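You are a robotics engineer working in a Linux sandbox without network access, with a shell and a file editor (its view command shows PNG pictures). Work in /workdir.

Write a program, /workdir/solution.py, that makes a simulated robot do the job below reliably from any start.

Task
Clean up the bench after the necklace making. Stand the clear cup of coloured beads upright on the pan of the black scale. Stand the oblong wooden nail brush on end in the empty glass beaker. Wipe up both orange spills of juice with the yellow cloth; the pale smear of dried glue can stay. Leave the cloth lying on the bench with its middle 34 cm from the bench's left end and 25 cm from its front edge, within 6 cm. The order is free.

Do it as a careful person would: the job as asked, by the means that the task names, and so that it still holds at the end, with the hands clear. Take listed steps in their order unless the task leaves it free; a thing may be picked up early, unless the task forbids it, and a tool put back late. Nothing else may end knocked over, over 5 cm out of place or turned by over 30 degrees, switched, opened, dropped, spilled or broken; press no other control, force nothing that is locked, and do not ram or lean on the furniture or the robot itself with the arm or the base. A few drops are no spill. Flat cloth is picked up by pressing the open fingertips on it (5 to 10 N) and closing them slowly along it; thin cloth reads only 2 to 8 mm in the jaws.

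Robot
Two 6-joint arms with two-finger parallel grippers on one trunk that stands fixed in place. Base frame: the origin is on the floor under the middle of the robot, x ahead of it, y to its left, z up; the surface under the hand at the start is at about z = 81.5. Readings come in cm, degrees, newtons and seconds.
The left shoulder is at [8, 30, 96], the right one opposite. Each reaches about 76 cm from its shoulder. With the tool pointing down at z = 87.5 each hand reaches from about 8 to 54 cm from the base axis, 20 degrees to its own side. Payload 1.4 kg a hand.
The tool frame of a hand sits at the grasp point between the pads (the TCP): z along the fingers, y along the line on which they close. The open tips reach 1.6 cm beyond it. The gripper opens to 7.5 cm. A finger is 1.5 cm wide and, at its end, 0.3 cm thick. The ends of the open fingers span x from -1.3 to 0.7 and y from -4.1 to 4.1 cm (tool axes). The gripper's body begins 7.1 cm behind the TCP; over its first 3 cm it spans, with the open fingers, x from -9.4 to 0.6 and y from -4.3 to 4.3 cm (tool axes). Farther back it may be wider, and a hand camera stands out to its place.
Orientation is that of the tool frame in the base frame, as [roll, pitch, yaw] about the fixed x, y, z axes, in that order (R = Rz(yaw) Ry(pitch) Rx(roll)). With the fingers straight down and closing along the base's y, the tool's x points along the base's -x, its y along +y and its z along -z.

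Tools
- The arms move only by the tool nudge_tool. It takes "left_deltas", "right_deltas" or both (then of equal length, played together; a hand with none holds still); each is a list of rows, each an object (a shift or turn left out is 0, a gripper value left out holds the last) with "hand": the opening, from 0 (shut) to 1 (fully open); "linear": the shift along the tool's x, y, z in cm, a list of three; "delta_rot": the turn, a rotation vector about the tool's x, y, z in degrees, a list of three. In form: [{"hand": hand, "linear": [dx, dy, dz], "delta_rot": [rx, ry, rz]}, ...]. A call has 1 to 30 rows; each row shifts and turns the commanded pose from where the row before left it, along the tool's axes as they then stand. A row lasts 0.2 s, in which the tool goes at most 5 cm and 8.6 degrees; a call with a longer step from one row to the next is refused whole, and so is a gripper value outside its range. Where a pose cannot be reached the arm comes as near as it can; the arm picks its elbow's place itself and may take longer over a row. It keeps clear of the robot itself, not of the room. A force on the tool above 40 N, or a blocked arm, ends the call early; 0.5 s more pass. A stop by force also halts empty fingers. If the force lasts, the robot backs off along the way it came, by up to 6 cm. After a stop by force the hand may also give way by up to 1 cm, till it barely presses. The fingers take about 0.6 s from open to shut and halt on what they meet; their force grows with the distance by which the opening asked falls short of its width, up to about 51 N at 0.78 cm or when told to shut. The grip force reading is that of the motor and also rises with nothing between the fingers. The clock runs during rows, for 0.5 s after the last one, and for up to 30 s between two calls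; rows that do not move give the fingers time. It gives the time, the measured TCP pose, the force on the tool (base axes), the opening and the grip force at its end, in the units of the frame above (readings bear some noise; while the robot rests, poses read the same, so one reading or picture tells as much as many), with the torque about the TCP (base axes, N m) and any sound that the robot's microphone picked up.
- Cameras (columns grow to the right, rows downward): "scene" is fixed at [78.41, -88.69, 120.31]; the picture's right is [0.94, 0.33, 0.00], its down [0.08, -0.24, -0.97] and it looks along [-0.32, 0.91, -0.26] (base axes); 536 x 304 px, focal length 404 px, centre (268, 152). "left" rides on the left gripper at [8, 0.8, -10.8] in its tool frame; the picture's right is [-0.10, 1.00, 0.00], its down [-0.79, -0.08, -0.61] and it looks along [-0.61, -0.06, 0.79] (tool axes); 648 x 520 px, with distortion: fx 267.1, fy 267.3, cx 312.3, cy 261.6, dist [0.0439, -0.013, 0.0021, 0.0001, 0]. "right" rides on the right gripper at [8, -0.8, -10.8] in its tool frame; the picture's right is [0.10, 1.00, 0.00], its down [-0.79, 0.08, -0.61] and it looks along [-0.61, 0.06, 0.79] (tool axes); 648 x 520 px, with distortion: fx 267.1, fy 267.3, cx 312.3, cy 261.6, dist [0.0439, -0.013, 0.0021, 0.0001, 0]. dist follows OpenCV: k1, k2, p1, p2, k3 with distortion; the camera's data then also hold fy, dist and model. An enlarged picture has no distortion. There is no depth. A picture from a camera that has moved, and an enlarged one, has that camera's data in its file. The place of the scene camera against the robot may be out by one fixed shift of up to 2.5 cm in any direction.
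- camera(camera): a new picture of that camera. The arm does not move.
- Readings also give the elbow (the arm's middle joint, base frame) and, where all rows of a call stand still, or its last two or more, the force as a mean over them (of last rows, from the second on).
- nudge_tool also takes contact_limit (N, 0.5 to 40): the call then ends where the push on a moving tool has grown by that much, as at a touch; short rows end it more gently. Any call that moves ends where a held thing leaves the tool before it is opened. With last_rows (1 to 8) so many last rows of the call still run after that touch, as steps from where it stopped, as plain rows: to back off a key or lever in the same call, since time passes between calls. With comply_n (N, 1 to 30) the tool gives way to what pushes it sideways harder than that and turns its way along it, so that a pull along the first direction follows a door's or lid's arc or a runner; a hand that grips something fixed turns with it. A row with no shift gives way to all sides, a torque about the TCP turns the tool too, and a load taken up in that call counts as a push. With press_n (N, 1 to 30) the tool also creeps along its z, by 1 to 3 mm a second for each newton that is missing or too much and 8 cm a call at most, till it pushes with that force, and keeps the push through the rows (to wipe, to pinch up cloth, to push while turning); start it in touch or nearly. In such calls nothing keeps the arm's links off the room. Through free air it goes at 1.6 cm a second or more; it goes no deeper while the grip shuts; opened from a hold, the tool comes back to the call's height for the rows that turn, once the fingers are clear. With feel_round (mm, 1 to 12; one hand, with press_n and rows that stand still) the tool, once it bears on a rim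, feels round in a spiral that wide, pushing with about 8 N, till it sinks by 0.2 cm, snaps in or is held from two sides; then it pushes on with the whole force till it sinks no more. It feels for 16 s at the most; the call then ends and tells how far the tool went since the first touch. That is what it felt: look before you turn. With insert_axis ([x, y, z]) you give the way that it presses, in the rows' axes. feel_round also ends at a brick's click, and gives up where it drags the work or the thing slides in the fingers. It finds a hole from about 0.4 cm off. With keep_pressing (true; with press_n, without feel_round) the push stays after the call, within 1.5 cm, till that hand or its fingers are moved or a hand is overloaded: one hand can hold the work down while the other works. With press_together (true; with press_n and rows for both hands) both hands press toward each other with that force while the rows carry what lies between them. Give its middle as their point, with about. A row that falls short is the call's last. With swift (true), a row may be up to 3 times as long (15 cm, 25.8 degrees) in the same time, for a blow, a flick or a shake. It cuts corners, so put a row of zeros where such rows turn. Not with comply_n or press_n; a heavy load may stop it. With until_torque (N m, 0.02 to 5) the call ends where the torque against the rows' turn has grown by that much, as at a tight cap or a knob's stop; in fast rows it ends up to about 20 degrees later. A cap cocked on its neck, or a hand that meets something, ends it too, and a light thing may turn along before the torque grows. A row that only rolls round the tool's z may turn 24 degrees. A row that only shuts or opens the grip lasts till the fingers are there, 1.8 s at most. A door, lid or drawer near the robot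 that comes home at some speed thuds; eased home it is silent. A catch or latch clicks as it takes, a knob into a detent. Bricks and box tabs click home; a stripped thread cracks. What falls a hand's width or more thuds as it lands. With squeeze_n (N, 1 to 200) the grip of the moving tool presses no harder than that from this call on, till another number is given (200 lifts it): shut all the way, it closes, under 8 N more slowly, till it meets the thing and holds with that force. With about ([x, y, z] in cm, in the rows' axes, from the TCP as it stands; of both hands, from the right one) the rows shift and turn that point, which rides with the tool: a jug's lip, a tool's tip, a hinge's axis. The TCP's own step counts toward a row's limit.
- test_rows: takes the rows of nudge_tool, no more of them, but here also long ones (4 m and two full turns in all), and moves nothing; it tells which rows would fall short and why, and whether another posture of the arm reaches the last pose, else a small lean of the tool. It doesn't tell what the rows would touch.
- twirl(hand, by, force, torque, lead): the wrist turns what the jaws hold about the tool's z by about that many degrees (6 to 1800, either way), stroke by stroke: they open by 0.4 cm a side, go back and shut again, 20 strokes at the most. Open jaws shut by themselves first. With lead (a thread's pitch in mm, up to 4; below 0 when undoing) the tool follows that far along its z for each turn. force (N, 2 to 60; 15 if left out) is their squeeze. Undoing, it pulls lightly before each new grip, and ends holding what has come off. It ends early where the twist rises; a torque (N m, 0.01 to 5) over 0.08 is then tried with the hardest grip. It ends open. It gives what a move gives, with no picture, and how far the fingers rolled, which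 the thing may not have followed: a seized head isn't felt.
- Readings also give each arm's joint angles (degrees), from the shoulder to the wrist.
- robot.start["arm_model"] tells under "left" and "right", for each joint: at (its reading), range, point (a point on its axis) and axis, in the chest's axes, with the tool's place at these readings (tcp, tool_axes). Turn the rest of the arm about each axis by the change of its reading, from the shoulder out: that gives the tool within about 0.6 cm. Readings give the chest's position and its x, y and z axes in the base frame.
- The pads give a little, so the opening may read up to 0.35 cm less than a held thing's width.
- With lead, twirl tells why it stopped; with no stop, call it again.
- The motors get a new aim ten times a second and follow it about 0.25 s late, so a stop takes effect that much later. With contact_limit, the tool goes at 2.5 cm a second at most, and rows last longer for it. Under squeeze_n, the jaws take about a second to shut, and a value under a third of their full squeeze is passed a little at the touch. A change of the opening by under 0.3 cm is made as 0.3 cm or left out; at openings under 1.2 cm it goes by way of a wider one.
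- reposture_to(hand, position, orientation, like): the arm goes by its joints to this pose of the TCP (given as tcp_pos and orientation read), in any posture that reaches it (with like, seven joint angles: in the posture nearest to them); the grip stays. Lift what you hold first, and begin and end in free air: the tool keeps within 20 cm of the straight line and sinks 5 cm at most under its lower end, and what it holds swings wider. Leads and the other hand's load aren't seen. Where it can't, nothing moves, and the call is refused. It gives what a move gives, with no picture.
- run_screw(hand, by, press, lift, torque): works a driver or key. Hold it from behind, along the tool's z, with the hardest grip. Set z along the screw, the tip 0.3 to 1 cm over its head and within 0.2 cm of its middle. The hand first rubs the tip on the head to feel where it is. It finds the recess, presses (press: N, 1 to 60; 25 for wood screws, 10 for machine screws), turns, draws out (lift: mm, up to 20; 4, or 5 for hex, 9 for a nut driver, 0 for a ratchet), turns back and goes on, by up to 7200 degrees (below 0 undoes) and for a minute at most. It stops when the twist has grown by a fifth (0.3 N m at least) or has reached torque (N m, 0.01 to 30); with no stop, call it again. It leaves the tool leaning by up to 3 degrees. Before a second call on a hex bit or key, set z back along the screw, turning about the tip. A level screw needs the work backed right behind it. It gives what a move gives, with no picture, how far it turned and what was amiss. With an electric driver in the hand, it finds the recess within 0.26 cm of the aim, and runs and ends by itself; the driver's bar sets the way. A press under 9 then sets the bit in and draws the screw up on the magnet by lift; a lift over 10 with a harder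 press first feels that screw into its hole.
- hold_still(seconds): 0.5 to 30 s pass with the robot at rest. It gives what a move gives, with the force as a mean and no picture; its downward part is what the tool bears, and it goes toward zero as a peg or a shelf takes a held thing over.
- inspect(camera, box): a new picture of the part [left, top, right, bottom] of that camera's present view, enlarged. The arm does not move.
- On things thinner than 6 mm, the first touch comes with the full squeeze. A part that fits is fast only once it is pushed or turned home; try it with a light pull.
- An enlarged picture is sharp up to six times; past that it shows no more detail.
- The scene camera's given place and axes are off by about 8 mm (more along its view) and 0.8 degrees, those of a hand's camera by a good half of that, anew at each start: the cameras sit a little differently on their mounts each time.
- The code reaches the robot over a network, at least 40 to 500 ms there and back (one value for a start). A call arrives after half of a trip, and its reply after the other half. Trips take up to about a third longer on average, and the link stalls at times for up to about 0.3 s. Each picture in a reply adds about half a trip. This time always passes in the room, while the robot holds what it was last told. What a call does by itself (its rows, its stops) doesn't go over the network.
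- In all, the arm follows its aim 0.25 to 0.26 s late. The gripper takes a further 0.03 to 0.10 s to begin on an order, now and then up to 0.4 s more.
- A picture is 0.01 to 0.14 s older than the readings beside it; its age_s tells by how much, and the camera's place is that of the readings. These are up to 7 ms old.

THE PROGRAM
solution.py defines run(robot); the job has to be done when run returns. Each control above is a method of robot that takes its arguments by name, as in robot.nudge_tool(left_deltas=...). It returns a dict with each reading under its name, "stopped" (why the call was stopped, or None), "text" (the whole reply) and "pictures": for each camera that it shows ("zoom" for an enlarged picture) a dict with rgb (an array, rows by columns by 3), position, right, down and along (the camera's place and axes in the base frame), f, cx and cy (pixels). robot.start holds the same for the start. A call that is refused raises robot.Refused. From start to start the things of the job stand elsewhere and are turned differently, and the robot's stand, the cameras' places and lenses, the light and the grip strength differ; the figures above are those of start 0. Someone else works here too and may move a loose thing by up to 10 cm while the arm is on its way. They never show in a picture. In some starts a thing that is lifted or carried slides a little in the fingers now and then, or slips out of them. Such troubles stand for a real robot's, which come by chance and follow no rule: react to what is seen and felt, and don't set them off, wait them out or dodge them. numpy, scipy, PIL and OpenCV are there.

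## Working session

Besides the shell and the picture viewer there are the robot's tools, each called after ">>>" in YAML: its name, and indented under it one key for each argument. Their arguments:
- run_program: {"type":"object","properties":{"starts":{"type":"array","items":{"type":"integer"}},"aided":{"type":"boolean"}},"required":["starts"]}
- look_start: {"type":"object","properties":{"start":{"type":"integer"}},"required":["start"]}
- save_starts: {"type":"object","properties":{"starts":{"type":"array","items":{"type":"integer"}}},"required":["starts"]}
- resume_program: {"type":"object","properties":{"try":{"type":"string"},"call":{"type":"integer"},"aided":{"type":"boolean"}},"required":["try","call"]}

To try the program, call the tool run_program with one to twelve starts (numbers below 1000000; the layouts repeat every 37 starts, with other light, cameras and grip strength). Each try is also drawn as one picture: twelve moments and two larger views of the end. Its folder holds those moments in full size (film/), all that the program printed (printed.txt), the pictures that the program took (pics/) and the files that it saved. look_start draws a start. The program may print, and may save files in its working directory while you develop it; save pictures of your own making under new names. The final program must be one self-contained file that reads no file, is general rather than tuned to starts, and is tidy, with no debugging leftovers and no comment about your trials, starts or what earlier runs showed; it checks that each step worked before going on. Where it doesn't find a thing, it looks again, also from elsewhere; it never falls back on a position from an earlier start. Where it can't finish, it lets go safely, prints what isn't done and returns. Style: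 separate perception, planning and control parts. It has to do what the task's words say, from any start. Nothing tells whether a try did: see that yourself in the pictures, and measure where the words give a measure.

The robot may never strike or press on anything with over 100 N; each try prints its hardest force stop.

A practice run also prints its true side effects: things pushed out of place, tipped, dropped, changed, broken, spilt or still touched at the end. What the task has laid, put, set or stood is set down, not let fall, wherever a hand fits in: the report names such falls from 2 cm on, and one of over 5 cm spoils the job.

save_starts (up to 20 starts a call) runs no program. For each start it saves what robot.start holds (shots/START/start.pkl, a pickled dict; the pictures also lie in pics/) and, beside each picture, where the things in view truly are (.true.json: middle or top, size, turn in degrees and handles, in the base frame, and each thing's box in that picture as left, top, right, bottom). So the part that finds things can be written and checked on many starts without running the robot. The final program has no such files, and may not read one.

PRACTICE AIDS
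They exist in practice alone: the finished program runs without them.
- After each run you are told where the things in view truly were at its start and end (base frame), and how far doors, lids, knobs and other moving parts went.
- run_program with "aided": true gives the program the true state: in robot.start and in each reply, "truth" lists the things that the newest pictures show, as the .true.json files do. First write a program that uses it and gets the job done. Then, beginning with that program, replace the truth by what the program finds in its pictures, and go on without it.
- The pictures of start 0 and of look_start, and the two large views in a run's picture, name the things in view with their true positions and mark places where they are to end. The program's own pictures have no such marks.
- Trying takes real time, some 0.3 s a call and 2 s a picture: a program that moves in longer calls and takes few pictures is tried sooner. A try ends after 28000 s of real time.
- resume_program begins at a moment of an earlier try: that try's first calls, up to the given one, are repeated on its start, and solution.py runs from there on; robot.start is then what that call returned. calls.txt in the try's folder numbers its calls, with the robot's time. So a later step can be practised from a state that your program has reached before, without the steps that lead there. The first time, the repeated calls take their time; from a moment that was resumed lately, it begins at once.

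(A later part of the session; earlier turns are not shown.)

>>> run_program:
  starts: [200036,200037,200038,200039,200040,200041,200042,200043,200044,200045,200046,200047]

```text
start 200036: the program ran to its end; ended at 539 s after 231 calls; force stops 0; side effects: none; picture: runs/065_start200036/film.png
truly, at the start (base frame, cm): bead cup middle [42.8, -34.0, 85.8], turned 88.0 degrees; kitchen scale pan top [61.8, -33.0, 83.3], turned -90.0 degrees; nail brush middle [41.7, 22.1, 83.2], turned 10.0 degrees; lab beaker middle [31.6, -20.5, 86.2], turned 88.0 degrees; cleaning cloth middle [56.2, -4.2, 81.6], its own corners [[43.9, 8.4, 81.6], [43.5, -15.5, 81.7], [67.7, -16.2, 81.6], [68.1, 7.7, 81.6]], 100% lying open; long workbench top [56.0, -55.0, 81.5], turned -90.0 degrees; index card middle [32.0, 17.0, 81.6], turned -90.0 degrees; rubber stamp middle [53.0, 20.0, 85.4], turned -90.0 degrees; plywood offcut middle [52.0, -44.0, 81.8], turned -40.0 degrees; kitchen scale tare button middle [51.4, -38.5, 83.4], slid to -0.0 (shut 0.0, open 0.2); ink pad middle [70.0, 16.0, 82.3], turned -90.0 degrees; battery tray middle [56.0, -84.0, 82.4], turned -90.0 degrees; rechargeable battery middle [56.0, -84.2, 82.6], turned 0.0 degrees; rechargeable battery middle [56.0, -88.2, 82.6], turned 0.0 degrees; kitchen scale middle [60.0, -33.0, 82.4], turned -90.0 degrees
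truly, at the end (base frame, cm): bead cup middle [59.8, -32.8, 87.6], turned 80.0 degrees; kitchen scale pan top [61.8, -33.0, 83.3], turned -90.0 degrees; nail brush middle [31.6, -20.0, 86.6], turned -64.0 degrees; lab beaker middle [31.6, -20.5, 86.2], turned 88.0 degrees; cleaning cloth middle [45.3, -4.9, 82.4], its own corners [[43.7, 0.0, 82.6], [41.5, -0.1, 81.6], [36.0, -8.2, 81.7], [53.6, -2.3, 81.6]], 28% lying open; long workbench top [56.0, -55.0, 81.5], turned -90.0 degrees; plywood offcut middle [52.0, -44.0, 81.8], turned -40.0 degrees; kitchen scale tare button middle [51.4, -38.5, 83.4], slid to -0.0 (shut 0.0, open 0.2); index card middle [32.0, 17.0, 81.6], turned -90.0 degrees
truly, parts that move: kitchen scale tare button slides from 0 (shut) to 2 (open) mm: -0 at the start, -0 to -0 on the way, -0 at the end; left spring contact slides from 0 (shut) to 4 (open) mm: -0 at the start, -0 to -0 on the way, -0 at the end; right spring contact slides from 0 (shut) to 4 (open) mm: -0 at the start, -0 to -0 on the way, -0 at the end; charger switch turns from -12 (shut) to 12 (open) degrees: -12 at the start, -12 to -12 on the way, -12 at the end; tester spring contact slides from 0 (shut) to 4 (open) mm: -0 at the start, -0 to -0 on the way, -0 at the end; test key slides from 0 (shut) to 2 (open) mm: -0 at the start, -0 to -0 on the way, -0 at the end

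start 200037: the program ran to its end; ended at 472 s after 205 calls; force stops 0; side effects: none; picture: runs/065_start200037/film.png
truly, at the start (base frame, cm): bead cup middle [42.8, -35.1, 85.8], turned -179.0 degrees; kitchen scale pan top [61.8, -33.0, 83.3], turned -90.0 degrees; nail brush middle [43.1, 23.2, 83.2], turned 144.0 degrees; lab beaker middle [23.6, -18.3, 86.2], turned 64.0 degrees; cleaning cloth middle [56.2, -4.2, 81.6], its own corners [[43.9, 8.4, 81.6], [43.5, -15.5, 81.7], [67.7, -16.2, 81.6], [68.1, 7.7, 81.6]], 100% lying open; index card middle [32.0, 17.0, 81.6], turned -90.0 degrees; rubber stamp middle [53.0, 20.0, 85.4], turned -90.0 degrees; plywood offcut middle [52.0, -44.0, 81.8], turned -40.0 degrees; kitchen scale tare button middle [51.4, -38.5, 83.4], slid to -0.0 (shut 0.0, open 0.2); ink pad middle [70.0, 16.0, 82.3], turned -90.0 degrees; battery tray middle [56.0, -84.0, 82.4], turned -90.0 degrees; battery charger middle [66.0, -55.0, 82.9], turned -90.0 degrees; kitchen scale middle [60.0, -33.0, 82.4], turned -90.0 degrees; rechargeable battery middle [56.0, -88.2, 82.6], turned 0.0 degrees
truly, at the end (base frame, cm): bead cup middle [61.1, -32.6, 87.6], turned 163.0 degrees; kitchen scale pan top [61.8, -33.0, 83.3], turned -90.0 degrees; nail brush middle [23.6, -17.9, 86.6], turned -87.0 degrees; lab beaker middle [23.6, -18.3, 86.2], turned 64.0 degrees; cleaning cloth middle [47.8, -3.3, 83.3], its own corners [[47.7, 1.7, 83.3], [45.5, -0.8, 84.1], [43.5, -6.8, 81.7], [51.8, 1.8, 81.6]], 14% lying open; long workbench top [56.0, -55.0, 81.5], turned -90.0 degrees; plywood offcut middle [52.0, -44.0, 81.8], turned -40.0 degrees; kitchen scale tare button middle [51.4, -38.5, 83.4], slid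 to -0.0 (shut 0.0, open 0.2); tester spring contact middle [52.1, -69.3, 84.1], slid to -0.0 (shut 0.0, open 0.4); index card middle [32.1, 17.2, 81.6], turned -89.0 degrees; left spring contact middle [61.1, -53.2, 84.1], slid to -0.0 (shut 0.0, open 0.4)
truly, parts that move: kitchen scale tare button slides from 0 (shut) to 2 (open) mm: -0 at the start, -0 to -0 on the way, -0 at the end; left spring contact slides from 0 (shut) to 4 (open) mm: -0 at the start, -0 to -0 on the way, -0 at the end; right spring contact slides from 0 (shut) to 4 (open) mm: -0 at the start, -0 to -0 on the way, -0 at the end; charger switch turns from -12 (shut) to 12 (open) degrees: -12 at the start, -12 to -12 on the way, -12 at the end; tester spring contact slides from 0 (shut) to 4 (open) mm: -0 at the start, -0 to -0 on the way, -0 at the end; test key slides from 0 (shut) to 2 (open) mm: -0 at the start, -0 to -0 on the way, -0 at the end

start 200038: the program ran to its end; ended at 287 s after 142 calls; force stops 0; side effects: none; picture: runs/065_start200038/film.png
truly, at the start (base frame, cm): bead cup middle [36.9, -25.5, 85.8], turned 73.0 degrees; kitchen scale pan top [61.8, -23.0, 83.3], turned -90.0 degrees; nail brush middle [44.9, 28.1, 83.2], turned 68.0 degrees; lab beaker middle [39.5, -13.7, 86.2], turned 72.0 degrees; cleaning cloth middle [56.2, 5.8, 81.6], its own corners [[43.9, 18.4, 81.6], [43.5, -5.5, 81.7], [67.7, -6.2, 81.6], [68.1, 17.7, 81.6]], 100% lying open; long workbench top [56.0, -45.0, 81.5], turned -90.0 degrees; kitchen scale tare button middle [51.4, -28.5, 83.4], slid to -0.0 (shut 0.0, open 0.2); plywood offcut middle [52.0, -34.0, 81.8], turned -40.0 degrees; index card middle [32.0, 27.0, 81.6], turned -90.0 degrees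; kitchen scale middle [60.0, -23.0, 82.4], turned -90.0 degrees; rubber stamp middle [53.0, 30.0, 85.4], turned -90.0 degrees; right spring contact middle [61.1, -46.8, 84.1], slid to -0.0 (shut 0.0, open 0.4); battery charger middle [66.0, -45.0, 82.9], turned -90.0 degrees; charger switch middle [69.5, -47.7, 84.6], turned to -12.0 degrees (shut -12.0, open 12.0); ink pad middle [70.0, 26.0, 82.3], turned -90.0 degrees; plywood offcut middle [73.0, -12.0, 81.8], turned -110.0 degrees
truly, at the end (base frame, cm): bead cup middle [60.2, -22.7, 87.6], turned 48.0 degrees; kitchen scale pan top [61.8, -23.0, 83.3], turned -90.0 degrees; nail brush middle [39.4, -13.2, 86.6], turned 123.0 degrees; lab beaker middle [39.5, -13.7, 86.2], turned 72.0 degrees; cleaning cloth middle [44.8, 8.0, 82.4], its own corners [[41.7, 9.8, 81.6], [40.9, 2.9, 82.2], [48.0, -1.1, 81.6], [44.2, 20.6, 81.6]], 32% lying open; index card middle [32.0, 27.0, 81.6], turned -90.0 degrees; tester spring contact middle [52.1, -59.3, 84.1], slid to -0.0 (shut 0.0, open 0.4); plywood offcut middle [52.0, -34.0, 81.8], turned -40.0 degrees; kitchen scale tare button middle [51.4, -28.5, 83.4], slid to -0.0 (shut 0.0, open 0.2); battery tester middle [57.0, -60.0, 82.9], turned -98.0 degrees; test key middle [59.2, -60.3, 84.4], slid to -0.0 (shut 0.0, open 0.2); rubber stamp middle [53.0, 30.0, 85.4], turned -90.0 degrees; rechargeable battery middle [56.0, -70.2, 82.6], turned 0.0 degrees
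truly, parts that move: kitchen scale tare button slides from 0 (shut) to 2 (open) mm: -0 at the start, -0 to -0 on the way, -0 at the end; right spring contact slides from 0 (shut) to 4 (open) mm: -0 at the start, -0 to -0 on the way, -0 at the end; charger switch turns from -12 (shut) to 12 (open) degrees: -12 at the start, -12 to -12 on the way, -12 at the end; test key slides from 0 (shut) to 2 (open) mm: -0 at the start, -0 to -0 on the way, -0 at the end; left spring contact slides from 0 (shut) to 4 (open) mm: -0 at the start, -0 to -0 on the way, -0 at the end; tester spring contact slides from 0 (shut) to 4 (open) mm: -0 at the start, -0 to -0 on the way, -0 at the end

start 200039: the program ran to its end; ended at 367 s after 164 calls; force stops 0; side effects: none; picture: runs/065_start200039/film.png
truly, at the start (base frame, cm): bead cup middle [42.6, -11.6, 85.8], turned 111.0 degrees; kitchen scale pan top [61.8, -23.0, 83.3], turned -90.0 degrees; nail brush middle [45.6, 22.1, 83.2], turned 23.0 degrees; lab beaker middle [30.8, -19.3, 86.2], turned -108.0 degrees; cleaning cloth middle [56.2, 5.8, 81.6], its own corners [[43.9, 18.4, 81.6], [43.5, -5.5, 81.7], [67.7, -6.2, 81.6], [68.1, 17.7, 81.6]], 100% lying open; long workbench top [56.0, -45.0, 81.5], turned -90.0 degrees; index card middle [32.0, 27.0, 81.6], turned -90.0 degrees; kitchen scale tare button middle [51.4, -28.5, 83.4], slid to -0.0 (shut 0.0, open 0.2); rubber stamp middle [53.0, 30.0, 85.4], turned -90.0 degrees; plywood offcut middle [52.0, -34.0, 81.8], turned -40.0 degrees; kitchen scale middle [60.0, -23.0, 82.4], turned -90.0 degrees; ink pad middle [70.0, 26.0, 82.3], turned -90.0 degrees; battery charger middle [66.0, -45.0, 82.9], turned -90.0 degrees; charger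 switch middle [69.5, -47.7, 84.6], turned to -12.0 degrees (shut -12.0, open 12.0); battery tester middle [57.0, -60.0, 82.9], turned -98.0 degrees; test key middle [59.2, -60.3, 84.4], slid to -0.0 (shut 0.0, open 0.2)
truly, at the end (base frame, cm): bead cup middle [59.7, -23.0, 87.6], turned 65.0 degrees; kitchen scale pan top [61.8, -23.0, 83.3], turned -90.0 degrees; nail brush middle [30.9, -19.8, 86.6], turned 114.0 degrees; lab beaker middle [30.7, -19.4, 86.2], turned -108.0 degrees; cleaning cloth middle [46.0, 7.1, 82.3], its own corners [[40.0, 8.8, 81.6], [39.3, 5.8, 81.6], [48.1, -4.4, 81.6], [51.7, 17.9, 81.6]], 42% lying open; long workbench top [56.0, -45.0, 81.5], turned -90.0 degrees; index card middle [32.0, 27.0, 81.6], turned -90.0 degrees; plywood offcut middle [52.0, -34.0, 81.8], turned -40.0 degrees; kitchen scale tare button middle [51.4, -28.5, 83.4], slid to -0.0 (shut 0.0, open 0.2); battery tester middle [57.0, -60.0, 82.9], turned -98.0 degrees; rubber stamp middle [53.0, 30.0, 85.4], turned -90.0 degrees; test key middle [59.2, -60.3, 84.4], slid to -0.0 (shut 0.0, open 0.2); rechargeable battery middle [56.0, -70.2, 82.6], turned 0.0 degrees
truly, parts that move: kitchen scale tare button slides from 0 (shut) to 2 (open) mm: -0 at the start, -0 to -0 on the way, -0 at the end; charger switch turns from -12 (shut) to 12 (open) degrees: -12 at the start, -12 to -12 on the way, -12 at the end; test key slides from 0 (shut) to 2 (open) mm: -0 at the start, -0 to -0 on the way, -0 at the end; left spring contact slides from 0 (shut) to 4 (open) mm: -0 at the start, -0 to -0 on the way, -0 at the end; right spring contact slides from 0 (shut) to 4 (open) mm: -0 at the start, -0 to -0 on the way, -0 at the end; tester spring contact slides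 from 0 (shut) to 4 (open) mm: -0 at the start, -0 to -0 on the way, -0 at the end

start 200040: the program ran to its end; ended at 495 s after 208 calls; force stops 0; side effects: none; picture: runs/065_start200040/film.png
truly, at the start (base frame, cm): bead cup middle [42.5, -35.2, 85.8], turned -109.0 degrees; kitchen scale pan top [61.8, -33.0, 83.3], turned -90.0 degrees; nail brush middle [48.2, 14.9, 83.2], turned 88.0 degrees; lab beaker middle [38.9, -22.0, 86.2], turned 29.0 degrees; cleaning cloth middle [56.2, -4.2, 81.6], its own corners [[43.9, 8.4, 81.6], [43.5, -15.5, 81.7], [67.7, -16.2, 81.6], [68.1, 7.7, 81.6]], 100% lying open; long workbench top [56.0, -55.0, 81.5], turned -90.0 degrees; index card middle [32.0, 17.0, 81.6], turned -90.0 degrees; rubber stamp middle [53.0, 20.0, 85.4], turned -90.0 degrees; plywood offcut middle [52.0, -44.0, 81.8], turned -40.0 degrees; kitchen scale tare button middle [51.4, -38.5, 83.4], slid to -0.0 (shut 0.0, open 0.2); ink pad middle [70.0, 16.0, 82.3], turned -90.0 degrees; battery tray middle [56.0, -84.0, 82.4], turned -90.0 degrees; rechargeable battery middle [56.0, -84.2, 82.6], turned 0.0 degrees; battery charger middle [66.0, -55.0, 82.9], turned -90.0 degrees; kitchen scale middle [60.0, -33.0, 82.4], turned -90.0 degrees; rechargeable battery middle [56.0, -88.2, 82.6], turned 0.0 degrees
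truly, at the end (base frame, cm): bead cup middle [60.7, -33.0, 87.6], turned -117.0 degrees; kitchen scale pan top [61.8, -33.0, 83.3], turned -90.0 degrees; nail brush middle [39.4, -22.2, 86.6], turned -57.0 degrees; lab beaker middle [38.9, -21.7, 86.2], turned 33.0 degrees; cleaning cloth middle [45.8, -3.8, 82.7], its own corners [[40.1, -3.4, 82.7], [40.0, -0.9, 83.7], [42.8, -10.5, 81.6], [43.3, 0.4, 81.8]], 20% lying open; long workbench top [56.0, -55.0, 81.5], turned -90.0 degrees; plywood offcut middle [52.0, -44.0, 81.8], turned -40.0 degrees; kitchen scale tare button middle [51.4, -38.5, 83.4], slid to -0.0 (shut 0.0, open 0.2); tester spring contact middle [52.1, -69.3, 84.1], slid to -0.0 (shut 0.0, open 0.4); index card middle [31.5, 18.1, 81.6], turned -97.0 degrees
truly, parts that move: kitchen scale tare button slides from 0 (shut) to 2 (open) mm: -0 at the start, -0 to -0 on the way, -0 at the end; tester spring contact slides from 0 (shut) to 4 (open) mm: -0 at the start, -0 to -0 on the way, -0 at the end; left spring contact slides from 0 (shut) to 4 (open) mm: -0 at the start, -0 to -0 on the way, -0 at the end; right spring contact slides from 0 (shut) to 4 (open) mm: -0 at the start, -0 to -0 on the way, -0 at the end; charger switch turns from -12 (shut) to 12 (open) degrees: -12 at the start, -12 to -12 on the way, -12 at the end; test key slides from 0 (shut) to 2 (open) mm: -0 at the start, -0 to -0 on the way, -0 at the end
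Planning anew: the brush has moved.

start 200041: the program ran to its end; ended at 353 s after 177 calls; force stops 0; side effects: none; picture: runs/065_start200041/film.png
truly, at the start (base frame, cm): bead cup middle [39.6, -24.5, 85.8], turned 173.0 degrees; kitchen scale pan top [61.8, -33.0, 83.3], turned -90.0 degrees; nail brush middle [45.9, 25.4, 83.2], turned -62.0 degrees; lab beaker middle [24.2, -19.8, 86.2], turned -147.0 degrees; cleaning cloth middle [56.2, -4.2, 81.6], its own corners [[43.9, 8.4, 81.6], [43.5, -15.5, 81.7], [67.7, -16.2, 81.6], [68.1, 7.7, 81.6]], 100% lying open; long workbench top [56.0, -55.0, 81.5], turned -90.0 degrees; index card middle [32.0, 17.0, 81.6], turned -90.0 degrees; rubber stamp middle [53.0, 20.0, 85.4], turned -90.0 degrees; kitchen scale tare button middle [51.4, -38.5, 83.4], slid to -0.0 (shut 0.0, open 0.2); plywood offcut middle [52.0, -44.0, 81.8], turned -40.0 degrees; kitchen scale middle [60.0, -33.0, 82.4], turned -90.0 degrees; ink pad middle [70.0, 16.0, 82.3], turned -90.0 degrees; left spring contact middle [61.1, -53.2, 84.1], slid to -0.0 (shut 0.0, open 0.4); right spring contact middle [61.1, -56.8, 84.1], slid to -0.0 (shut 0.0, open 0.4); plywood offcut middle [73.0, -22.0, 81.8], turned -110.0 degrees; battery charger middle [66.0, -55.0, 82.9], turned -90.0 degrees
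truly, at the end (base frame, cm): bead cup middle [60.1, -32.8, 87.6], turned 130.0 degrees; kitchen scale pan top [61.8, -33.0, 83.3], turned -90.0 degrees; nail brush middle [24.2, -20.6, 86.6], turned 103.0 degrees; lab beaker middle [24.2, -19.9, 86.2], turned -149.0 degrees; cleaning cloth middle [45.7, -3.3, 82.8], its own corners [[41.0, -3.3, 82.6], [42.6, -0.8, 81.7], [44.6, -11.1, 81.6], [45.5, 6.7, 81.6]], 27% lying open; long workbench top [56.0, -55.0, 81.5], turned -90.0 degrees; plywood offcut middle [52.0, -44.0, 81.8], turned -40.0 degrees; kitchen scale tare button middle [51.4, -38.5, 83.4], slid to -0.0 (shut 0.0, open 0.2); tester spring contact middle [52.1, -69.3, 84.1], slid to -0.0 (shut 0.0, open 0.4); index card middle [32.1, 17.1, 81.6], turned -88.0 degrees
truly, parts that move: kitchen scale tare button slides from 0 (shut) to 2 (open) mm: -0 at the start, -0 to -0 on the way, -0 at the end; left spring contact slides from 0 (shut) to 4 (open) mm: -0 at the start, -0 to -0 on the way, -0 at the end; right spring contact slides from 0 (shut) to 4 (open) mm: -0 at the start, -0 to -0 on the way, -0 at the end; tester spring contact slides from 0 (shut) to 4 (open) mm: -0 at the start, -0 to -0 on the way, -0 at the end; charger switch turns from -12 (shut) to 12 (open) degrees: -12 at the start, -12 to -12 on the way, -12 at the end; test key slides from 0 (shut) to 2 (open) mm: -0 at the start, -0 to -0 on the way, -0 at the end

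start 200042: the program ran to its end; ended at 362 s after 171 calls; force stops 0; side effects: none; picture: runs/065_start200042/film.png
truly, at the start (base frame, cm): bead cup middle [41.1, -28.8, 85.8], turned 163.0 degrees; kitchen scale pan top [61.8, -33.0, 83.3], turned -90.0 degrees; nail brush middle [44.8, 17.8, 83.2], turned -78.0 degrees; lab beaker middle [27.9, -21.5, 86.2], turned -25.0 degrees; cleaning cloth middle [56.2, -4.2, 81.6], its own corners [[43.9, 8.4, 81.6], [43.5, -15.5, 81.7], [67.7, -16.2, 81.6], [68.1, 7.7, 81.6]], 100% lying open; long workbench top [56.0, -55.0, 81.5], turned -90.0 degrees; index card middle [32.0, 17.0, 81.6], turned -90.0 degrees; rubber stamp middle [53.0, 20.0, 85.4], turned -90.0 degrees; tester spring contact middle [52.1, -69.3, 84.1], slid to -0.0 (shut 0.0, open 0.4); plywood offcut middle [52.0, -44.0, 81.8], turned -40.0 degrees; ink pad middle [70.0, 16.0, 82.3], turned -90.0 degrees; battery tester middle [57.0, -70.0, 82.9], turned -98.0 degrees; test key middle [59.2, -70.3, 84.4], slid to -0.0 (shut 0.0, open 0.2); battery tray middle [56.0, -84.0, 82.4], turned -90.0 degrees; battery charger middle [66.0, -55.0, 82.9], turned -90.0 degrees; rechargeable battery middle [56.0, -88.2, 82.6], turned 0.0 degrees
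truly, at the end (base frame, cm): bead cup middle [59.6, -33.3, 87.6], turned 176.0 degrees; kitchen scale pan top [61.8, -33.0, 83.3], turned -90.0 degrees; nail brush middle [28.6, -21.1, 86.6], turned 121.0 degrees; lab beaker middle [28.0, -21.4, 86.2], turned -24.0 degrees; cleaning cloth middle [44.9, -3.2, 82.6], its own corners [[43.6, -3.0, 85.9], [38.6, -4.6, 82.3], [49.4, -11.5, 81.6], [43.3, 9.0, 82.1]], 30% lying open; long workbench top [56.0, -55.0, 81.5], turned -90.0 degrees; plywood offcut middle [52.0, -44.0, 81.8], turned -40.0 degrees; kitchen scale tare button middle [51.4, -38.5, 83.4], slid to -0.0 (shut 0.0, open 0.2); tester spring contact middle [52.1, -69.3, 84.1], slid to -0.0 (shut 0.0, open 0.4); index card middle [32.0, 17.0, 81.6], turned -90.0 degrees
truly, parts that move: tester spring contact slides from 0 (shut) to 4 (open) mm: -0 at the start, -0 to -0 on the way, -0 at the end; test key slides from 0 (shut) to 2 (open) mm: -0 at the start, -0 to -0 on the way, -0 at the end; charger switch turns from -12 (shut) to 12 (open) degrees: -12 at the start, -12 to -12 on the way, -12 at the end; kitchen scale tare button slides from 0 (shut) to 2 (open) mm: -0 at the start, -0 to -0 on the way, -0 at the end; left spring contact slides from 0 (shut) to 4 (open) mm: -0 at the start, -0 to -0 on the way, -0 at the end; right spring contact slides from 0 (shut) to 4 (open) mm: -0 at the start, -0 to -0 on the way, -0 at the end

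start 200043: the program ran to its end; ended at 407 s after 193 calls; force stops 0; side effects: none; picture: runs/065_start200043/film.png
truly, at the start (base frame, cm): bead cup middle [38.5, -34.9, 85.8], turned -24.0 degrees; kitchen scale pan top [61.8, -33.0, 83.3], turned -90.0 degrees; nail brush middle [43.9, 19.1, 83.2], turned -47.0 degrees; lab beaker middle [26.3, -21.8, 86.2], turned -139.0 degrees; cleaning cloth middle [56.2, -4.2, 81.6], its own corners [[43.9, 8.4, 81.6], [43.5, -15.5, 81.7], [67.7, -16.2, 81.6], [68.1, 7.7, 81.6]], 100% lying open; index card middle [32.0, 17.0, 81.6], turned -90.0 degrees; rubber stamp middle [53.0, 20.0, 85.4], turned -90.0 degrees; plywood offcut middle [52.0, -44.0, 81.8], turned -40.0 degrees; kitchen scale tare button middle [51.4, -38.5, 83.4], slid to -0.0 (shut 0.0, open 0.2); ink pad middle [70.0, 16.0, 82.3], turned -90.0 degrees; rechargeable battery middle [56.0, -80.2, 82.6], turned 0.0 degrees; battery charger middle [66.0, -55.0, 82.9], turned -90.0 degrees; battery tray middle [56.0, -84.0, 82.4], turned -90.0 degrees; rechargeable battery middle [56.0, -84.2, 82.6], turned 0.0 degrees; kitchen scale middle [60.0, -33.0, 82.4], turned -90.0 degrees; rechargeable battery middle [56.0, -88.2, 82.6], turned 0.0 degrees
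truly, at the end (base frame, cm): bead cup middle [60.9, -32.6, 87.6], turned -46.0 degrees; kitchen scale pan top [61.8, -33.0, 83.3], turned -90.0 degrees; nail brush middle [26.4, -21.9, 86.6], turned -70.0 degrees; lab beaker middle [26.3, -21.8, 86.2], turned -139.0 degrees; cleaning cloth middle [42.1, -1.2, 82.7], its own corners [[36.2, 0.2, 83.4], [34.8, 0.9, 83.0], [43.5, -6.6, 81.6], [36.9, -3.5, 82.0]], 18% lying open; long workbench top [56.0, -55.0, 81.5], turned -90.0 degrees; plywood offcut middle [52.0, -44.0, 81.8], turned -40.0 degrees; kitchen scale tare button middle [51.4, -38.5, 83.4], slid to -0.0 (shut 0.0, open 0.2); index card middle [32.0, 17.0, 81.6], turned -90.0 degrees
truly, parts that move: kitchen scale tare button slides from 0 (shut) to 2 (open) mm: -0 at the start, -0 to -0 on the way, -0 at the end; left spring contact slides from 0 (shut) to 4 (open) mm: -0 at the start, -0 to -0 on the way, -0 at the end; right spring contact slides from 0 (shut) to 4 (open) mm: -0 at the start, -0 to -0 on the way, -0 at the end; charger switch turns from -12 (shut) to 12 (open) degrees: -12 at the start, -12 to -12 on the way, -12 at the end; tester spring contact slides from 0 (shut) to 4 (open) mm: -0 at the start, -0 to -0 on the way, -0 at the end; test key slides from 0 (shut) to 2 (open) mm: -0 at the start, -0 to -0 on the way, -0 at the end
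Planning anew: the brush has moved.

start 200044: the program ran to its end; ended at 308 s after 150 calls; force stops 0; side effects: none; picture: runs/065_start200044/film.png
truly, at the start (base frame, cm): bead cup middle [42.6, -17.6, 85.8], turned -96.0 degrees; kitchen scale pan top [61.8, -23.0, 83.3], turned -90.0 degrees; nail brush middle [46.1, 27.5, 83.2], turned 107.0 degrees; lab beaker middle [23.9, -17.1, 86.2], turned -133.0 degrees; cleaning cloth middle [56.2, 5.8, 81.6], its own corners [[43.9, 18.4, 81.6], [43.5, -5.5, 81.7], [67.7, -6.2, 81.6], [68.1, 17.7, 81.6]], 100% lying open; index card middle [32.0, 27.0, 81.6], turned -90.0 degrees; kitchen scale tare button middle [51.4, -28.5, 83.4], slid to -0.0 (shut 0.0, open 0.2); rubber stamp middle [53.0, 30.0, 85.4], turned -90.0 degrees; plywood offcut middle [52.0, -34.0, 81.8], turned -40.0 degrees; kitchen scale middle [60.0, -23.0, 82.4], turned -90.0 degrees; left spring contact middle [61.1, -43.2, 84.1], slid to -0.0 (shut 0.0, open 0.4); ink pad middle [70.0, 26.0, 82.3], turned -90.0 degrees; battery charger middle [66.0, -45.0, 82.9], turned -90.0 degrees; tester spring contact middle [52.1, -59.3, 84.1], slid to -0.0 (shut 0.0, open 0.4); battery tester middle [57.0, -60.0, 82.9], turned -98.0 degrees; test key middle [59.2, -60.3, 84.4], slid to -0.0 (shut 0.0, open 0.2)
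truly, at the end (base frame, cm): bead cup middle [60.7, -22.5, 87.6], turned -135.0 degrees; kitchen scale pan top [61.8, -23.0, 83.3], turned -90.0 degrees; nail brush middle [23.7, -17.0, 86.6], turned -80.0 degrees; lab beaker middle [23.9, -17.1, 86.2], turned -133.0 degrees; cleaning cloth middle [45.8, 6.8, 82.5], its own corners [[41.7, 7.6, 81.6], [40.1, 3.2, 82.0], [46.8, -3.3, 81.6], [49.0, 18.8, 81.6]], 33% lying open; index card middle [32.0, 27.0, 81.6], turned -90.0 degrees; plywood offcut middle [52.0, -34.0, 81.8], turned -40.0 degrees; battery tester middle [57.0, -60.0, 82.9], turned -98.0 degrees; test key middle [59.2, -60.3, 84.4], slid to -0.0 (shut 0.0, open 0.2); kitchen scale tare button middle [51.4, -28.5, 83.4], slid to -0.0 (shut 0.0, open 0.2); rubber stamp middle [53.0, 30.0, 85.4], turned -90.0 degrees; rechargeable battery middle [56.0, -70.2, 82.6], turned 0.0 degrees
truly, parts that move: kitchen scale tare button slides from 0 (shut) to 2 (open) mm: -0 at the start, -0 to -0 on the way, -0 at the end; left spring contact slides from 0 (shut) to 4 (open) mm: -0 at the start, -0 to -0 on the way, -0 at the end; tester spring contact slides from 0 (shut) to 4 (open) mm: -0 at the start, -0 to -0 on the way, -0 at the end; test key slides from 0 (shut) to 2 (open) mm: -0 at the start, -0 to -0 on the way, -0 at the end; right spring contact slides from 0 (shut) to 4 (open) mm: -0 at the start, -0 to -0 on the way, -0 at the end; charger switch turns from -12 (shut) to 12 (open) degrees: -12 at the start, -12 to -12 on the way, -12 at the end

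start 200045: the program ran to its end; ended at 293 s after 159 calls; force stops 0; side effects: none; picture: runs/065_start200045/film.png
truly, at the start (base frame, cm): bead cup middle [41.1, 1.8, 85.8], turned -106.0 degrees; kitchen scale pan top [66.8, 2.0, 83.3], turned -90.0 degrees; nail brush middle [45.2, 51.7, 83.2], turned 53.0 degrees; lab beaker middle [30.7, 15.0, 86.2], turned 98.0 degrees; cleaning cloth middle [61.2, 30.8, 81.6], its own corners [[48.9, 43.4, 81.6], [48.5, 19.5, 81.7], [72.7, 18.8, 81.6], [73.1, 42.7, 81.6]], 100% lying open; long workbench top [61.0, -20.0, 81.5], turned -90.0 degrees; tester spring contact middle [57.1, -34.3, 84.1], slid to -0.0 (shut 0.0, open 0.4); index card middle [37.0, 52.0, 81.6], turned -90.0 degrees; battery tester middle [62.0, -35.0, 82.9], turned -98.0 degrees; plywood offcut middle [57.0, -9.0, 81.8], turned -40.0 degrees; right spring contact middle [66.1, -21.8, 84.1], slid to -0.0 (shut 0.0, open 0.4); battery tray middle [61.0, -49.0, 82.4], turned -90.0 degrees; rubber stamp middle [58.0, 55.0, 85.4], turned -90.0 degrees; kitchen scale tare button middle [56.4, -3.5, 83.4], slid to -0.0 (shut 0.0, open 0.2); rechargeable battery middle [61.0, -53.2, 82.6], turned 0.0 degrees; battery charger middle [71.0, -20.0, 82.9], turned -90.0 degrees
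truly, at the end (base frame, cm): bead cup middle [63.8, 1.2, 87.6], turned -161.0 degrees; kitchen scale pan top [66.8, 2.0, 83.3], turned -90.0 degrees; nail brush middle [30.5, 15.5, 86.6], turned 124.0 degrees; lab beaker middle [30.7, 15.1, 86.2], turned 97.0 degrees; cleaning cloth middle [50.1, 33.2, 82.4], its own corners [[44.0, 32.8, 82.9], [44.1, 32.5, 83.1], [53.8, 24.4, 81.6], [47.6, 45.3, 81.6]], 32% lying open; long workbench top [61.0, -20.0, 81.5], turned -90.0 degrees; index card middle [37.0, 52.0, 81.6], turned -90.0 degrees; rubber stamp middle [58.0, 55.0, 85.4], turned -90.0 degrees; cross screwdriver middle [55.0, -68.0, 83.0], turned -84.0 degrees; tester spring contact middle [57.1, -34.3, 84.1], slid to -0.0 (shut 0.0, open 0.4); rechargeable battery middle [61.0, -49.2, 82.6], turned 0.0 degrees; rechargeable battery middle [61.0, -53.2, 82.6], turned 0.0 degrees; battery tray middle [61.0, -49.0, 82.4], turned -90.0 degrees
truly, parts that move: tester spring contact slides from 0 (shut) to 4 (open) mm: -0 at the start, -0 to -0 on the way, -0 at the end; right spring contact slides from 0 (shut) to 4 (open) mm: -0 at the start, -0 to -0 on the way, -0 at the end; kitchen scale tare button slides from 0 (shut) to 2 (open) mm: -0 at the start, -0 to -0 on the way, -0 at the end; test key slides from 0 (shut) to 2 (open) mm: -0 at the start, -0 to -0 on the way, -0 at the end; left spring contact slides from 0 (shut) to 4 (open) mm: -0 at the start, -0 to -0 on the way, -0 at the end; charger switch turns from -12 (shut) to 12 (open) degrees: -12 at the start, -12 to -12 on the way, -12 at the end

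start 200046: the program ran to its end; ended at 324 s after 172 calls; force stops 0; side effects: none; picture: runs/065_start200046/film.png
truly, at the start (base frame, cm): bead cup middle [42.0, -23.0, 85.8], turned -90.0 degrees; kitchen scale pan top [61.8, -33.0, 83.3], turned -90.0 degrees; nail brush middle [40.9, 23.1, 83.2], turned -168.0 degrees; lab beaker middle [31.9, -23.4, 86.2], turned 146.0 degrees; cleaning cloth middle [56.2, -4.2, 81.6], its own corners [[43.9, 8.4, 81.6], [43.5, -15.5, 81.7], [67.7, -16.2, 81.6], [68.1, 7.7, 81.6]], 100% lying open; kitchen scale tare button middle [51.4, -38.5, 83.4], slid to -0.0 (shut 0.0, open 0.2); kitchen scale middle [60.0, -33.0, 82.4], turned -90.0 degrees; plywood offcut middle [52.0, -44.0, 81.8], turned -40.0 degrees; index card middle [32.0, 17.0, 81.6], turned -90.0 degrees; rubber stamp middle [53.0, 20.0, 85.4], turned -90.0 degrees; plywood offcut middle [73.0, -22.0, 81.8], turned -110.0 degrees; left spring contact middle [61.1, -53.2, 84.1], slid to -0.0 (shut 0.0, open 0.4); battery charger middle [66.0, -55.0, 82.9], turned -90.0 degrees; ink pad middle [70.0, 16.0, 82.3], turned -90.0 degrees; charger switch middle [69.5, -57.7, 84.6], turned to -12.0 degrees (shut -12.0, open 12.0); charger cord middle [79.9, -59.5, 82.1]
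truly, at the end (base frame, cm): bead cup middle [60.0, -33.0, 87.6], turned -129.0 degrees; kitchen scale pan top [61.8, -33.0, 83.3], turned -90.0 degrees; nail brush middle [31.9, -22.6, 86.6], turned 121.0 degrees; lab beaker middle [32.0, -23.3, 86.2], turned 146.0 degrees; cleaning cloth middle [44.8, -1.4, 82.4], its own corners [[40.0, -0.1, 81.6], [38.2, -3.9, 82.7], [49.1, -10.6, 81.6], [46.0, 11.4, 81.6]], 37% lying open; long workbench top [56.0, -55.0, 81.5], turned -90.0 degrees; plywood offcut middle [52.0, -44.0, 81.8], turned -40.0 degrees; kitchen scale tare button middle [51.4, -38.5, 83.4], slid to -0.0 (shut 0.0, open 0.2)
truly, parts that move: kitchen scale tare button slides from 0 (shut) to 2 (open) mm: -0 at the start, -0 to -0 on the way, -0 at the end; left spring contact slides from 0 (shut) to 4 (open) mm: -0 at the start, -0 to -0 on the way, -0 at the end; charger switch turns from -12 (shut) to 12 (open) degrees: -12 at the start, -12 to -12 on the way, -12 at the end; tools drawer slides from 0 (shut) to 350 (open) mm: 0 at the start, 0 to 0 on the way, 0 at the end; tester spring contact slides from 0 (shut) to 4 (open) mm: -0 at the start, -0 to -0 on the way, -0 at the end; right spring contact slides from 0 (shut) to 4 (open) mm: -0 at the start, -0 to -0 on the way, -0 at the end; test key slides from 0 (shut) to 2 (open) mm: -0 at the start, -0 to -0 on the way, -0 at the end

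start 200047: the program ran to its end; ended at 359 s after 192 calls; force stops 0; side effects: none; picture: runs/065_start200047/film.png
truly, at the start (base frame, cm): bead cup middle [37.0, -9.5, 85.8], turned 144.0 degrees; kitchen scale pan top [61.8, -23.0, 83.3], turned -90.0 degrees; nail brush middle [46.0, 25.8, 83.2], turned -125.0 degrees; lab beaker middle [26.1, -13.2, 86.2], turned -99.0 degrees; cleaning cloth middle [56.2, 5.8, 81.6], its own corners [[43.9, 18.4, 81.6], [43.5, -5.5, 81.7], [67.7, -6.2, 81.6], [68.1, 17.7, 81.6]], 100% lying open; index card middle [32.0, 27.0, 81.6], turned -90.0 degrees; kitchen scale tare button middle [51.4, -28.5, 83.4], slid to -0.0 (shut 0.0, open 0.2); rubber stamp middle [53.0, 30.0, 85.4], turned -90.0 degrees; plywood offcut middle [52.0, -34.0, 81.8], turned -40.0 degrees; kitchen scale middle [60.0, -23.0, 82.4], turned -90.0 degrees; ink pad middle [70.0, 26.0, 82.3], turned -90.0 degrees; battery charger middle [66.0, -45.0, 82.9], turned -90.0 degrees; battery tester middle [57.0, -60.0, 82.9], turned -98.0 degrees; test key middle [59.2, -60.3, 84.4], slid to -0.0 (shut 0.0, open 0.2); plywood offcut middle [73.0, -12.0, 81.8], turned -110.0 degrees; controller board middle [71.0, -56.0, 82.0], turned -70.0 degrees
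truly, at the end (base frame, cm): bead cup middle [60.8, -22.2, 87.6], turned 101.0 degrees; kitchen scale pan top [61.8, -23.0, 83.3], turned -90.0 degrees; nail brush middle [25.8, -13.3, 86.6], turned -80.0 degrees; lab beaker middle [26.1, -13.2, 86.2], turned -99.0 degrees; cleaning cloth middle [46.4, 3.6, 82.4], its own corners [[42.9, 0.9, 82.4], [46.4, -0.9, 84.6], [51.6, -4.2, 81.6], [41.2, 15.5, 81.6]], 32% lying open; long workbench top [56.0, -45.0, 81.5], turned -90.0 degrees; index card middle [32.0, 27.0, 81.6], turned -90.0 degrees; tester spring contact middle [52.1, -59.3, 84.1], slid to -0.0 (shut 0.0, open 0.4); plywood offcut middle [52.0, -34.0, 81.8], turned -40.0 degrees; battery tester middle [57.0, -60.0, 82.9], turned -98.0 degrees; kitchen scale tare button middle [51.4, -28.5, 83.4], slid to -0.0 (shut 0.0, open 0.2); rubber stamp middle [53.0, 30.0, 85.4], turned -90.0 degrees; test key middle [59.2, -60.3, 84.4], slid to -0.0 (shut 0.0, open 0.2); rechargeable battery middle [56.0, -70.2, 82.6], turned 0.0 degrees
truly, parts that move: kitchen scale tare button slides from 0 (shut) to 2 (open) mm: -0 at the start, -0 to -0 on the way, -0 at the end; test key slides from 0 (shut) to 2 (open) mm: -0 at the start, -0 to -0 on the way, -0 at the end; tester spring contact slides from 0 (shut) to 4 (open) mm: -0 at the start, -0 to -0 on the way, -0 at the end; left spring contact slides from 0 (shut) to 4 (open) mm: -0 at the start, -0 to -0 on the way, -0 at the end; right spring contact slides from 0 (shut) to 4 (open) mm: -0 at the start, -0 to -0 on the way, -0 at the end; charger switch turns from -12 (shut) to 12 (open) degrees: -12 at the start, -12 to -12 on the way, -12 at the end
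```

```bash
cd /workdir && for d in runs/065_*; do echo "== $d: $(cat $d/printed.txt | cut -c1-150 | paste -sd'|')"; done; python3 dev/endg.py 065; cmp solution.py /tmp/solution_065.py && echo "solution.py is the tested build"
```

```text
== runs/065_start200036: 
== runs/065_start200037: 
== runs/065_start200038: 
== runs/065_start200039: 
== runs/065_start200040: Planning anew: the brush has moved.
== runs/065_start200041: 
== runs/065_start200042: 
== runs/065_start200043: Planning anew: the brush has moved.
== runs/065_start200044: 
== runs/065_start200045: 
== runs/065_start200046: 
== runs/065_start200047: 
solution.py is the tested build
```

View /workdir/view/a.png

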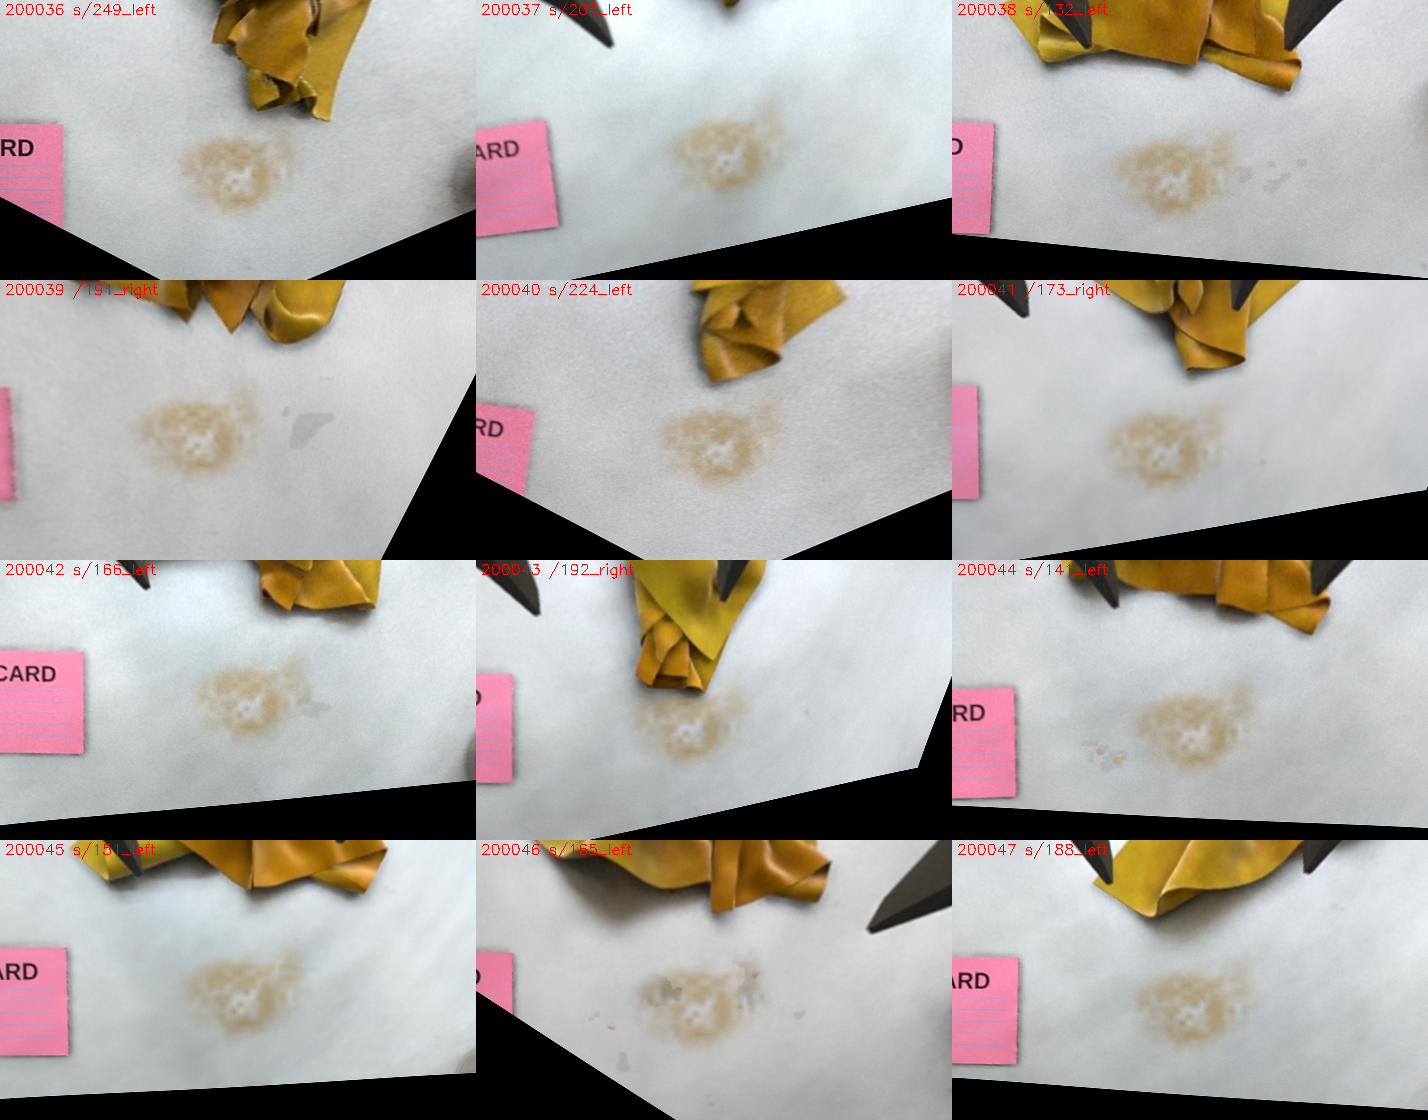

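>>> save_starts:
  starts: [200012,200013,200014,200015,200016,200017,200018,200019,200020,200021,200022,200023,200024,200025,200027,200028,200029]

```text
shots/200012: start.pkl, pics/000_scene.true.json, pics/000_right.true.json, pics/000_left.true.json
shots/200013: start.pkl, pics/000_scene.true.json, pics/000_right.true.json, pics/000_left.true.json
shots/200014: start.pkl, pics/000_scene.true.json, pics/000_right.true.json, pics/000_left.true.json
shots/200015: start.pkl, pics/000_scene.true.json, pics/000_right.true.json, pics/000_left.true.json
shots/200016: start.pkl, pics/000_scene.true.json, pics/000_right.true.json, pics/000_left.true.json
shots/200017: start.pkl, pics/000_scene.true.json, pics/000_right.true.json, pics/000_left.true.json
shots/200018: start.pkl, pics/000_scene.true.json, pics/000_right.true.json, pics/000_left.true.json
shots/200019: start.pkl, pics/000_scene.true.json, pics/000_right.true.json, pics/000_left.true.json
shots/200020: start.pkl, pics/000_scene.true.json, pics/000_right.true.json, pics/000_left.true.json
shots/200021: start.pkl, pics/000_scene.true.json, pics/000_right.true.json, pics/000_left.true.json
shots/200022: start.pkl, pics/000_scene.true.json, pics/000_right.true.json, pics/000_left.true.json
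shots/200023: start.pkl, pics/000_scene.true.json, pics/000_right.true.json, pics/000_left.true.json
shots/200024: start.pkl, pics/000_scene.true.json, pics/000_right.true.json, pics/000_left.true.json
shots/200025: start.pkl, pics/000_scene.true.json, pics/000_right.true.json, pics/000_left.true.json
shots/200027: start.pkl, pics/000_scene.true.json, pics/000_right.true.json, pics/000_left.true.json
shots/200028: start.pkl, pics/000_scene.true.json, pics/000_right.true.json, pics/000_left.true.json
shots/200029: start.pkl, pics/000_scene.true.json, pics/000_right.true.json, pics/000_left.true.json
```

>>> save_starts:
  starts: [200030,200031,200032,200033,200034,200035,200036,200037,200038,200039,200040,200041,200042,200043,200044,200045,200046,200047]

```text
shots/200030: start.pkl, pics/000_scene.true.json, pics/000_right.true.json, pics/000_left.true.json
shots/200031: start.pkl, pics/000_scene.true.json, pics/000_right.true.json, pics/000_left.true.json
shots/200032: start.pkl, pics/000_scene.true.json, pics/000_right.true.json, pics/000_left.true.json
shots/200033: start.pkl, pics/000_scene.true.json, pics/000_right.true.json, pics/000_left.true.json
shots/200034: start.pkl, pics/000_scene.true.json, pics/000_right.true.json, pics/000_left.true.json
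shots/200035: start.pkl, pics/000_scene.true.json, pics/000_right.true.json, pics/000_left.true.json
shots/200036: start.pkl, pics/000_scene.true.json, pics/000_right.true.json, pics/000_left.true.json
shots/200037: start.pkl, pics/000_scene.true.json, pics/000_right.true.json, pics/000_left.true.json
shots/200038: start.pkl, pics/000_scene.true.json, pics/000_right.true.json, pics/000_left.true.json
shots/200039: start.pkl, pics/000_scene.true.json, pics/000_right.true.json, pics/000_left.true.json
shots/200040: start.pkl, pics/000_scene.true.json, pics/000_right.true.json, pics/000_left.true.json
shots/200041: start.pkl, pics/000_scene.true.json, pics/000_right.true.json, pics/000_left.true.json
shots/200042: start.pkl, pics/000_scene.true.json, pics/000_right.true.json, pics/000_left.true.json
shots/200043: start.pkl, pics/000_scene.true.json, pics/000_right.true.json, pics/000_left.true.json
shots/200044: start.pkl, pics/000_scene.true.json, pics/000_right.true.json, pics/000_left.true.json
shots/200045: start.pkl, pics/000_scene.true.json, pics/000_right.true.json, pics/000_left.true.json
shots/200046: start.pkl, pics/000_scene.true.json, pics/000_right.true.json, pics/000_left.true.json
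shots/200047: start.pkl, pics/000_scene.true.json, pics/000_right.true.json, pics/000_left.true.json
```

```bash
cd /workdir; cp -r src /tmp/src_ctx13b; sed -n '/^def warmth/,/^def find_juice/p' src/p2b_finders.py; grep -n "self.value\|self.balanced\|self.free" src/p2a_views.py | cut -c1-150; grep -n "^def disc" -A4 src/*.py | cut -d- -f3-
```

```text
def warmth(view):
    """How far the colour leans from grey towards orange; pink does not count."""
    red, green, blue = cv2.split(cv2.GaussianBlur(view.balanced, (0, 0), 0.7))
    return np.minimum(red - blue, 3 * (green - blue) + 0.05) / (red + blue + 0.1)


def find_juice(view, grid, cloth, spills, earlier):
42:        self.free = 1 - self.silhouette([self.tool.apply(part) for part in self.hand], 5)
44:        self.balanced = (self.rgb / self.model.grey).astype(np.float32)
45:        self.hue, self.saturation, self.value = cv2.split(
46:            cv2.cvtColor(cv2.GaussianBlur(self.balanced, (0, 0), 0.7), cv2.COLOR_RGB2HSV))
49:        return sample(self.free, self.project(points))
88:        usable = cv2.erode(self.free, disc(10)) * (cv2.dilate(yellow, disc(3)) == 0)
src/p2a_views.py:15:def disc(radius):
    return cv2.getStructuringElement(cv2.MORPH_ELLIPSE, (2 * int(radius) + 1,) * 2)


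def ramp(value, zero, one):
```

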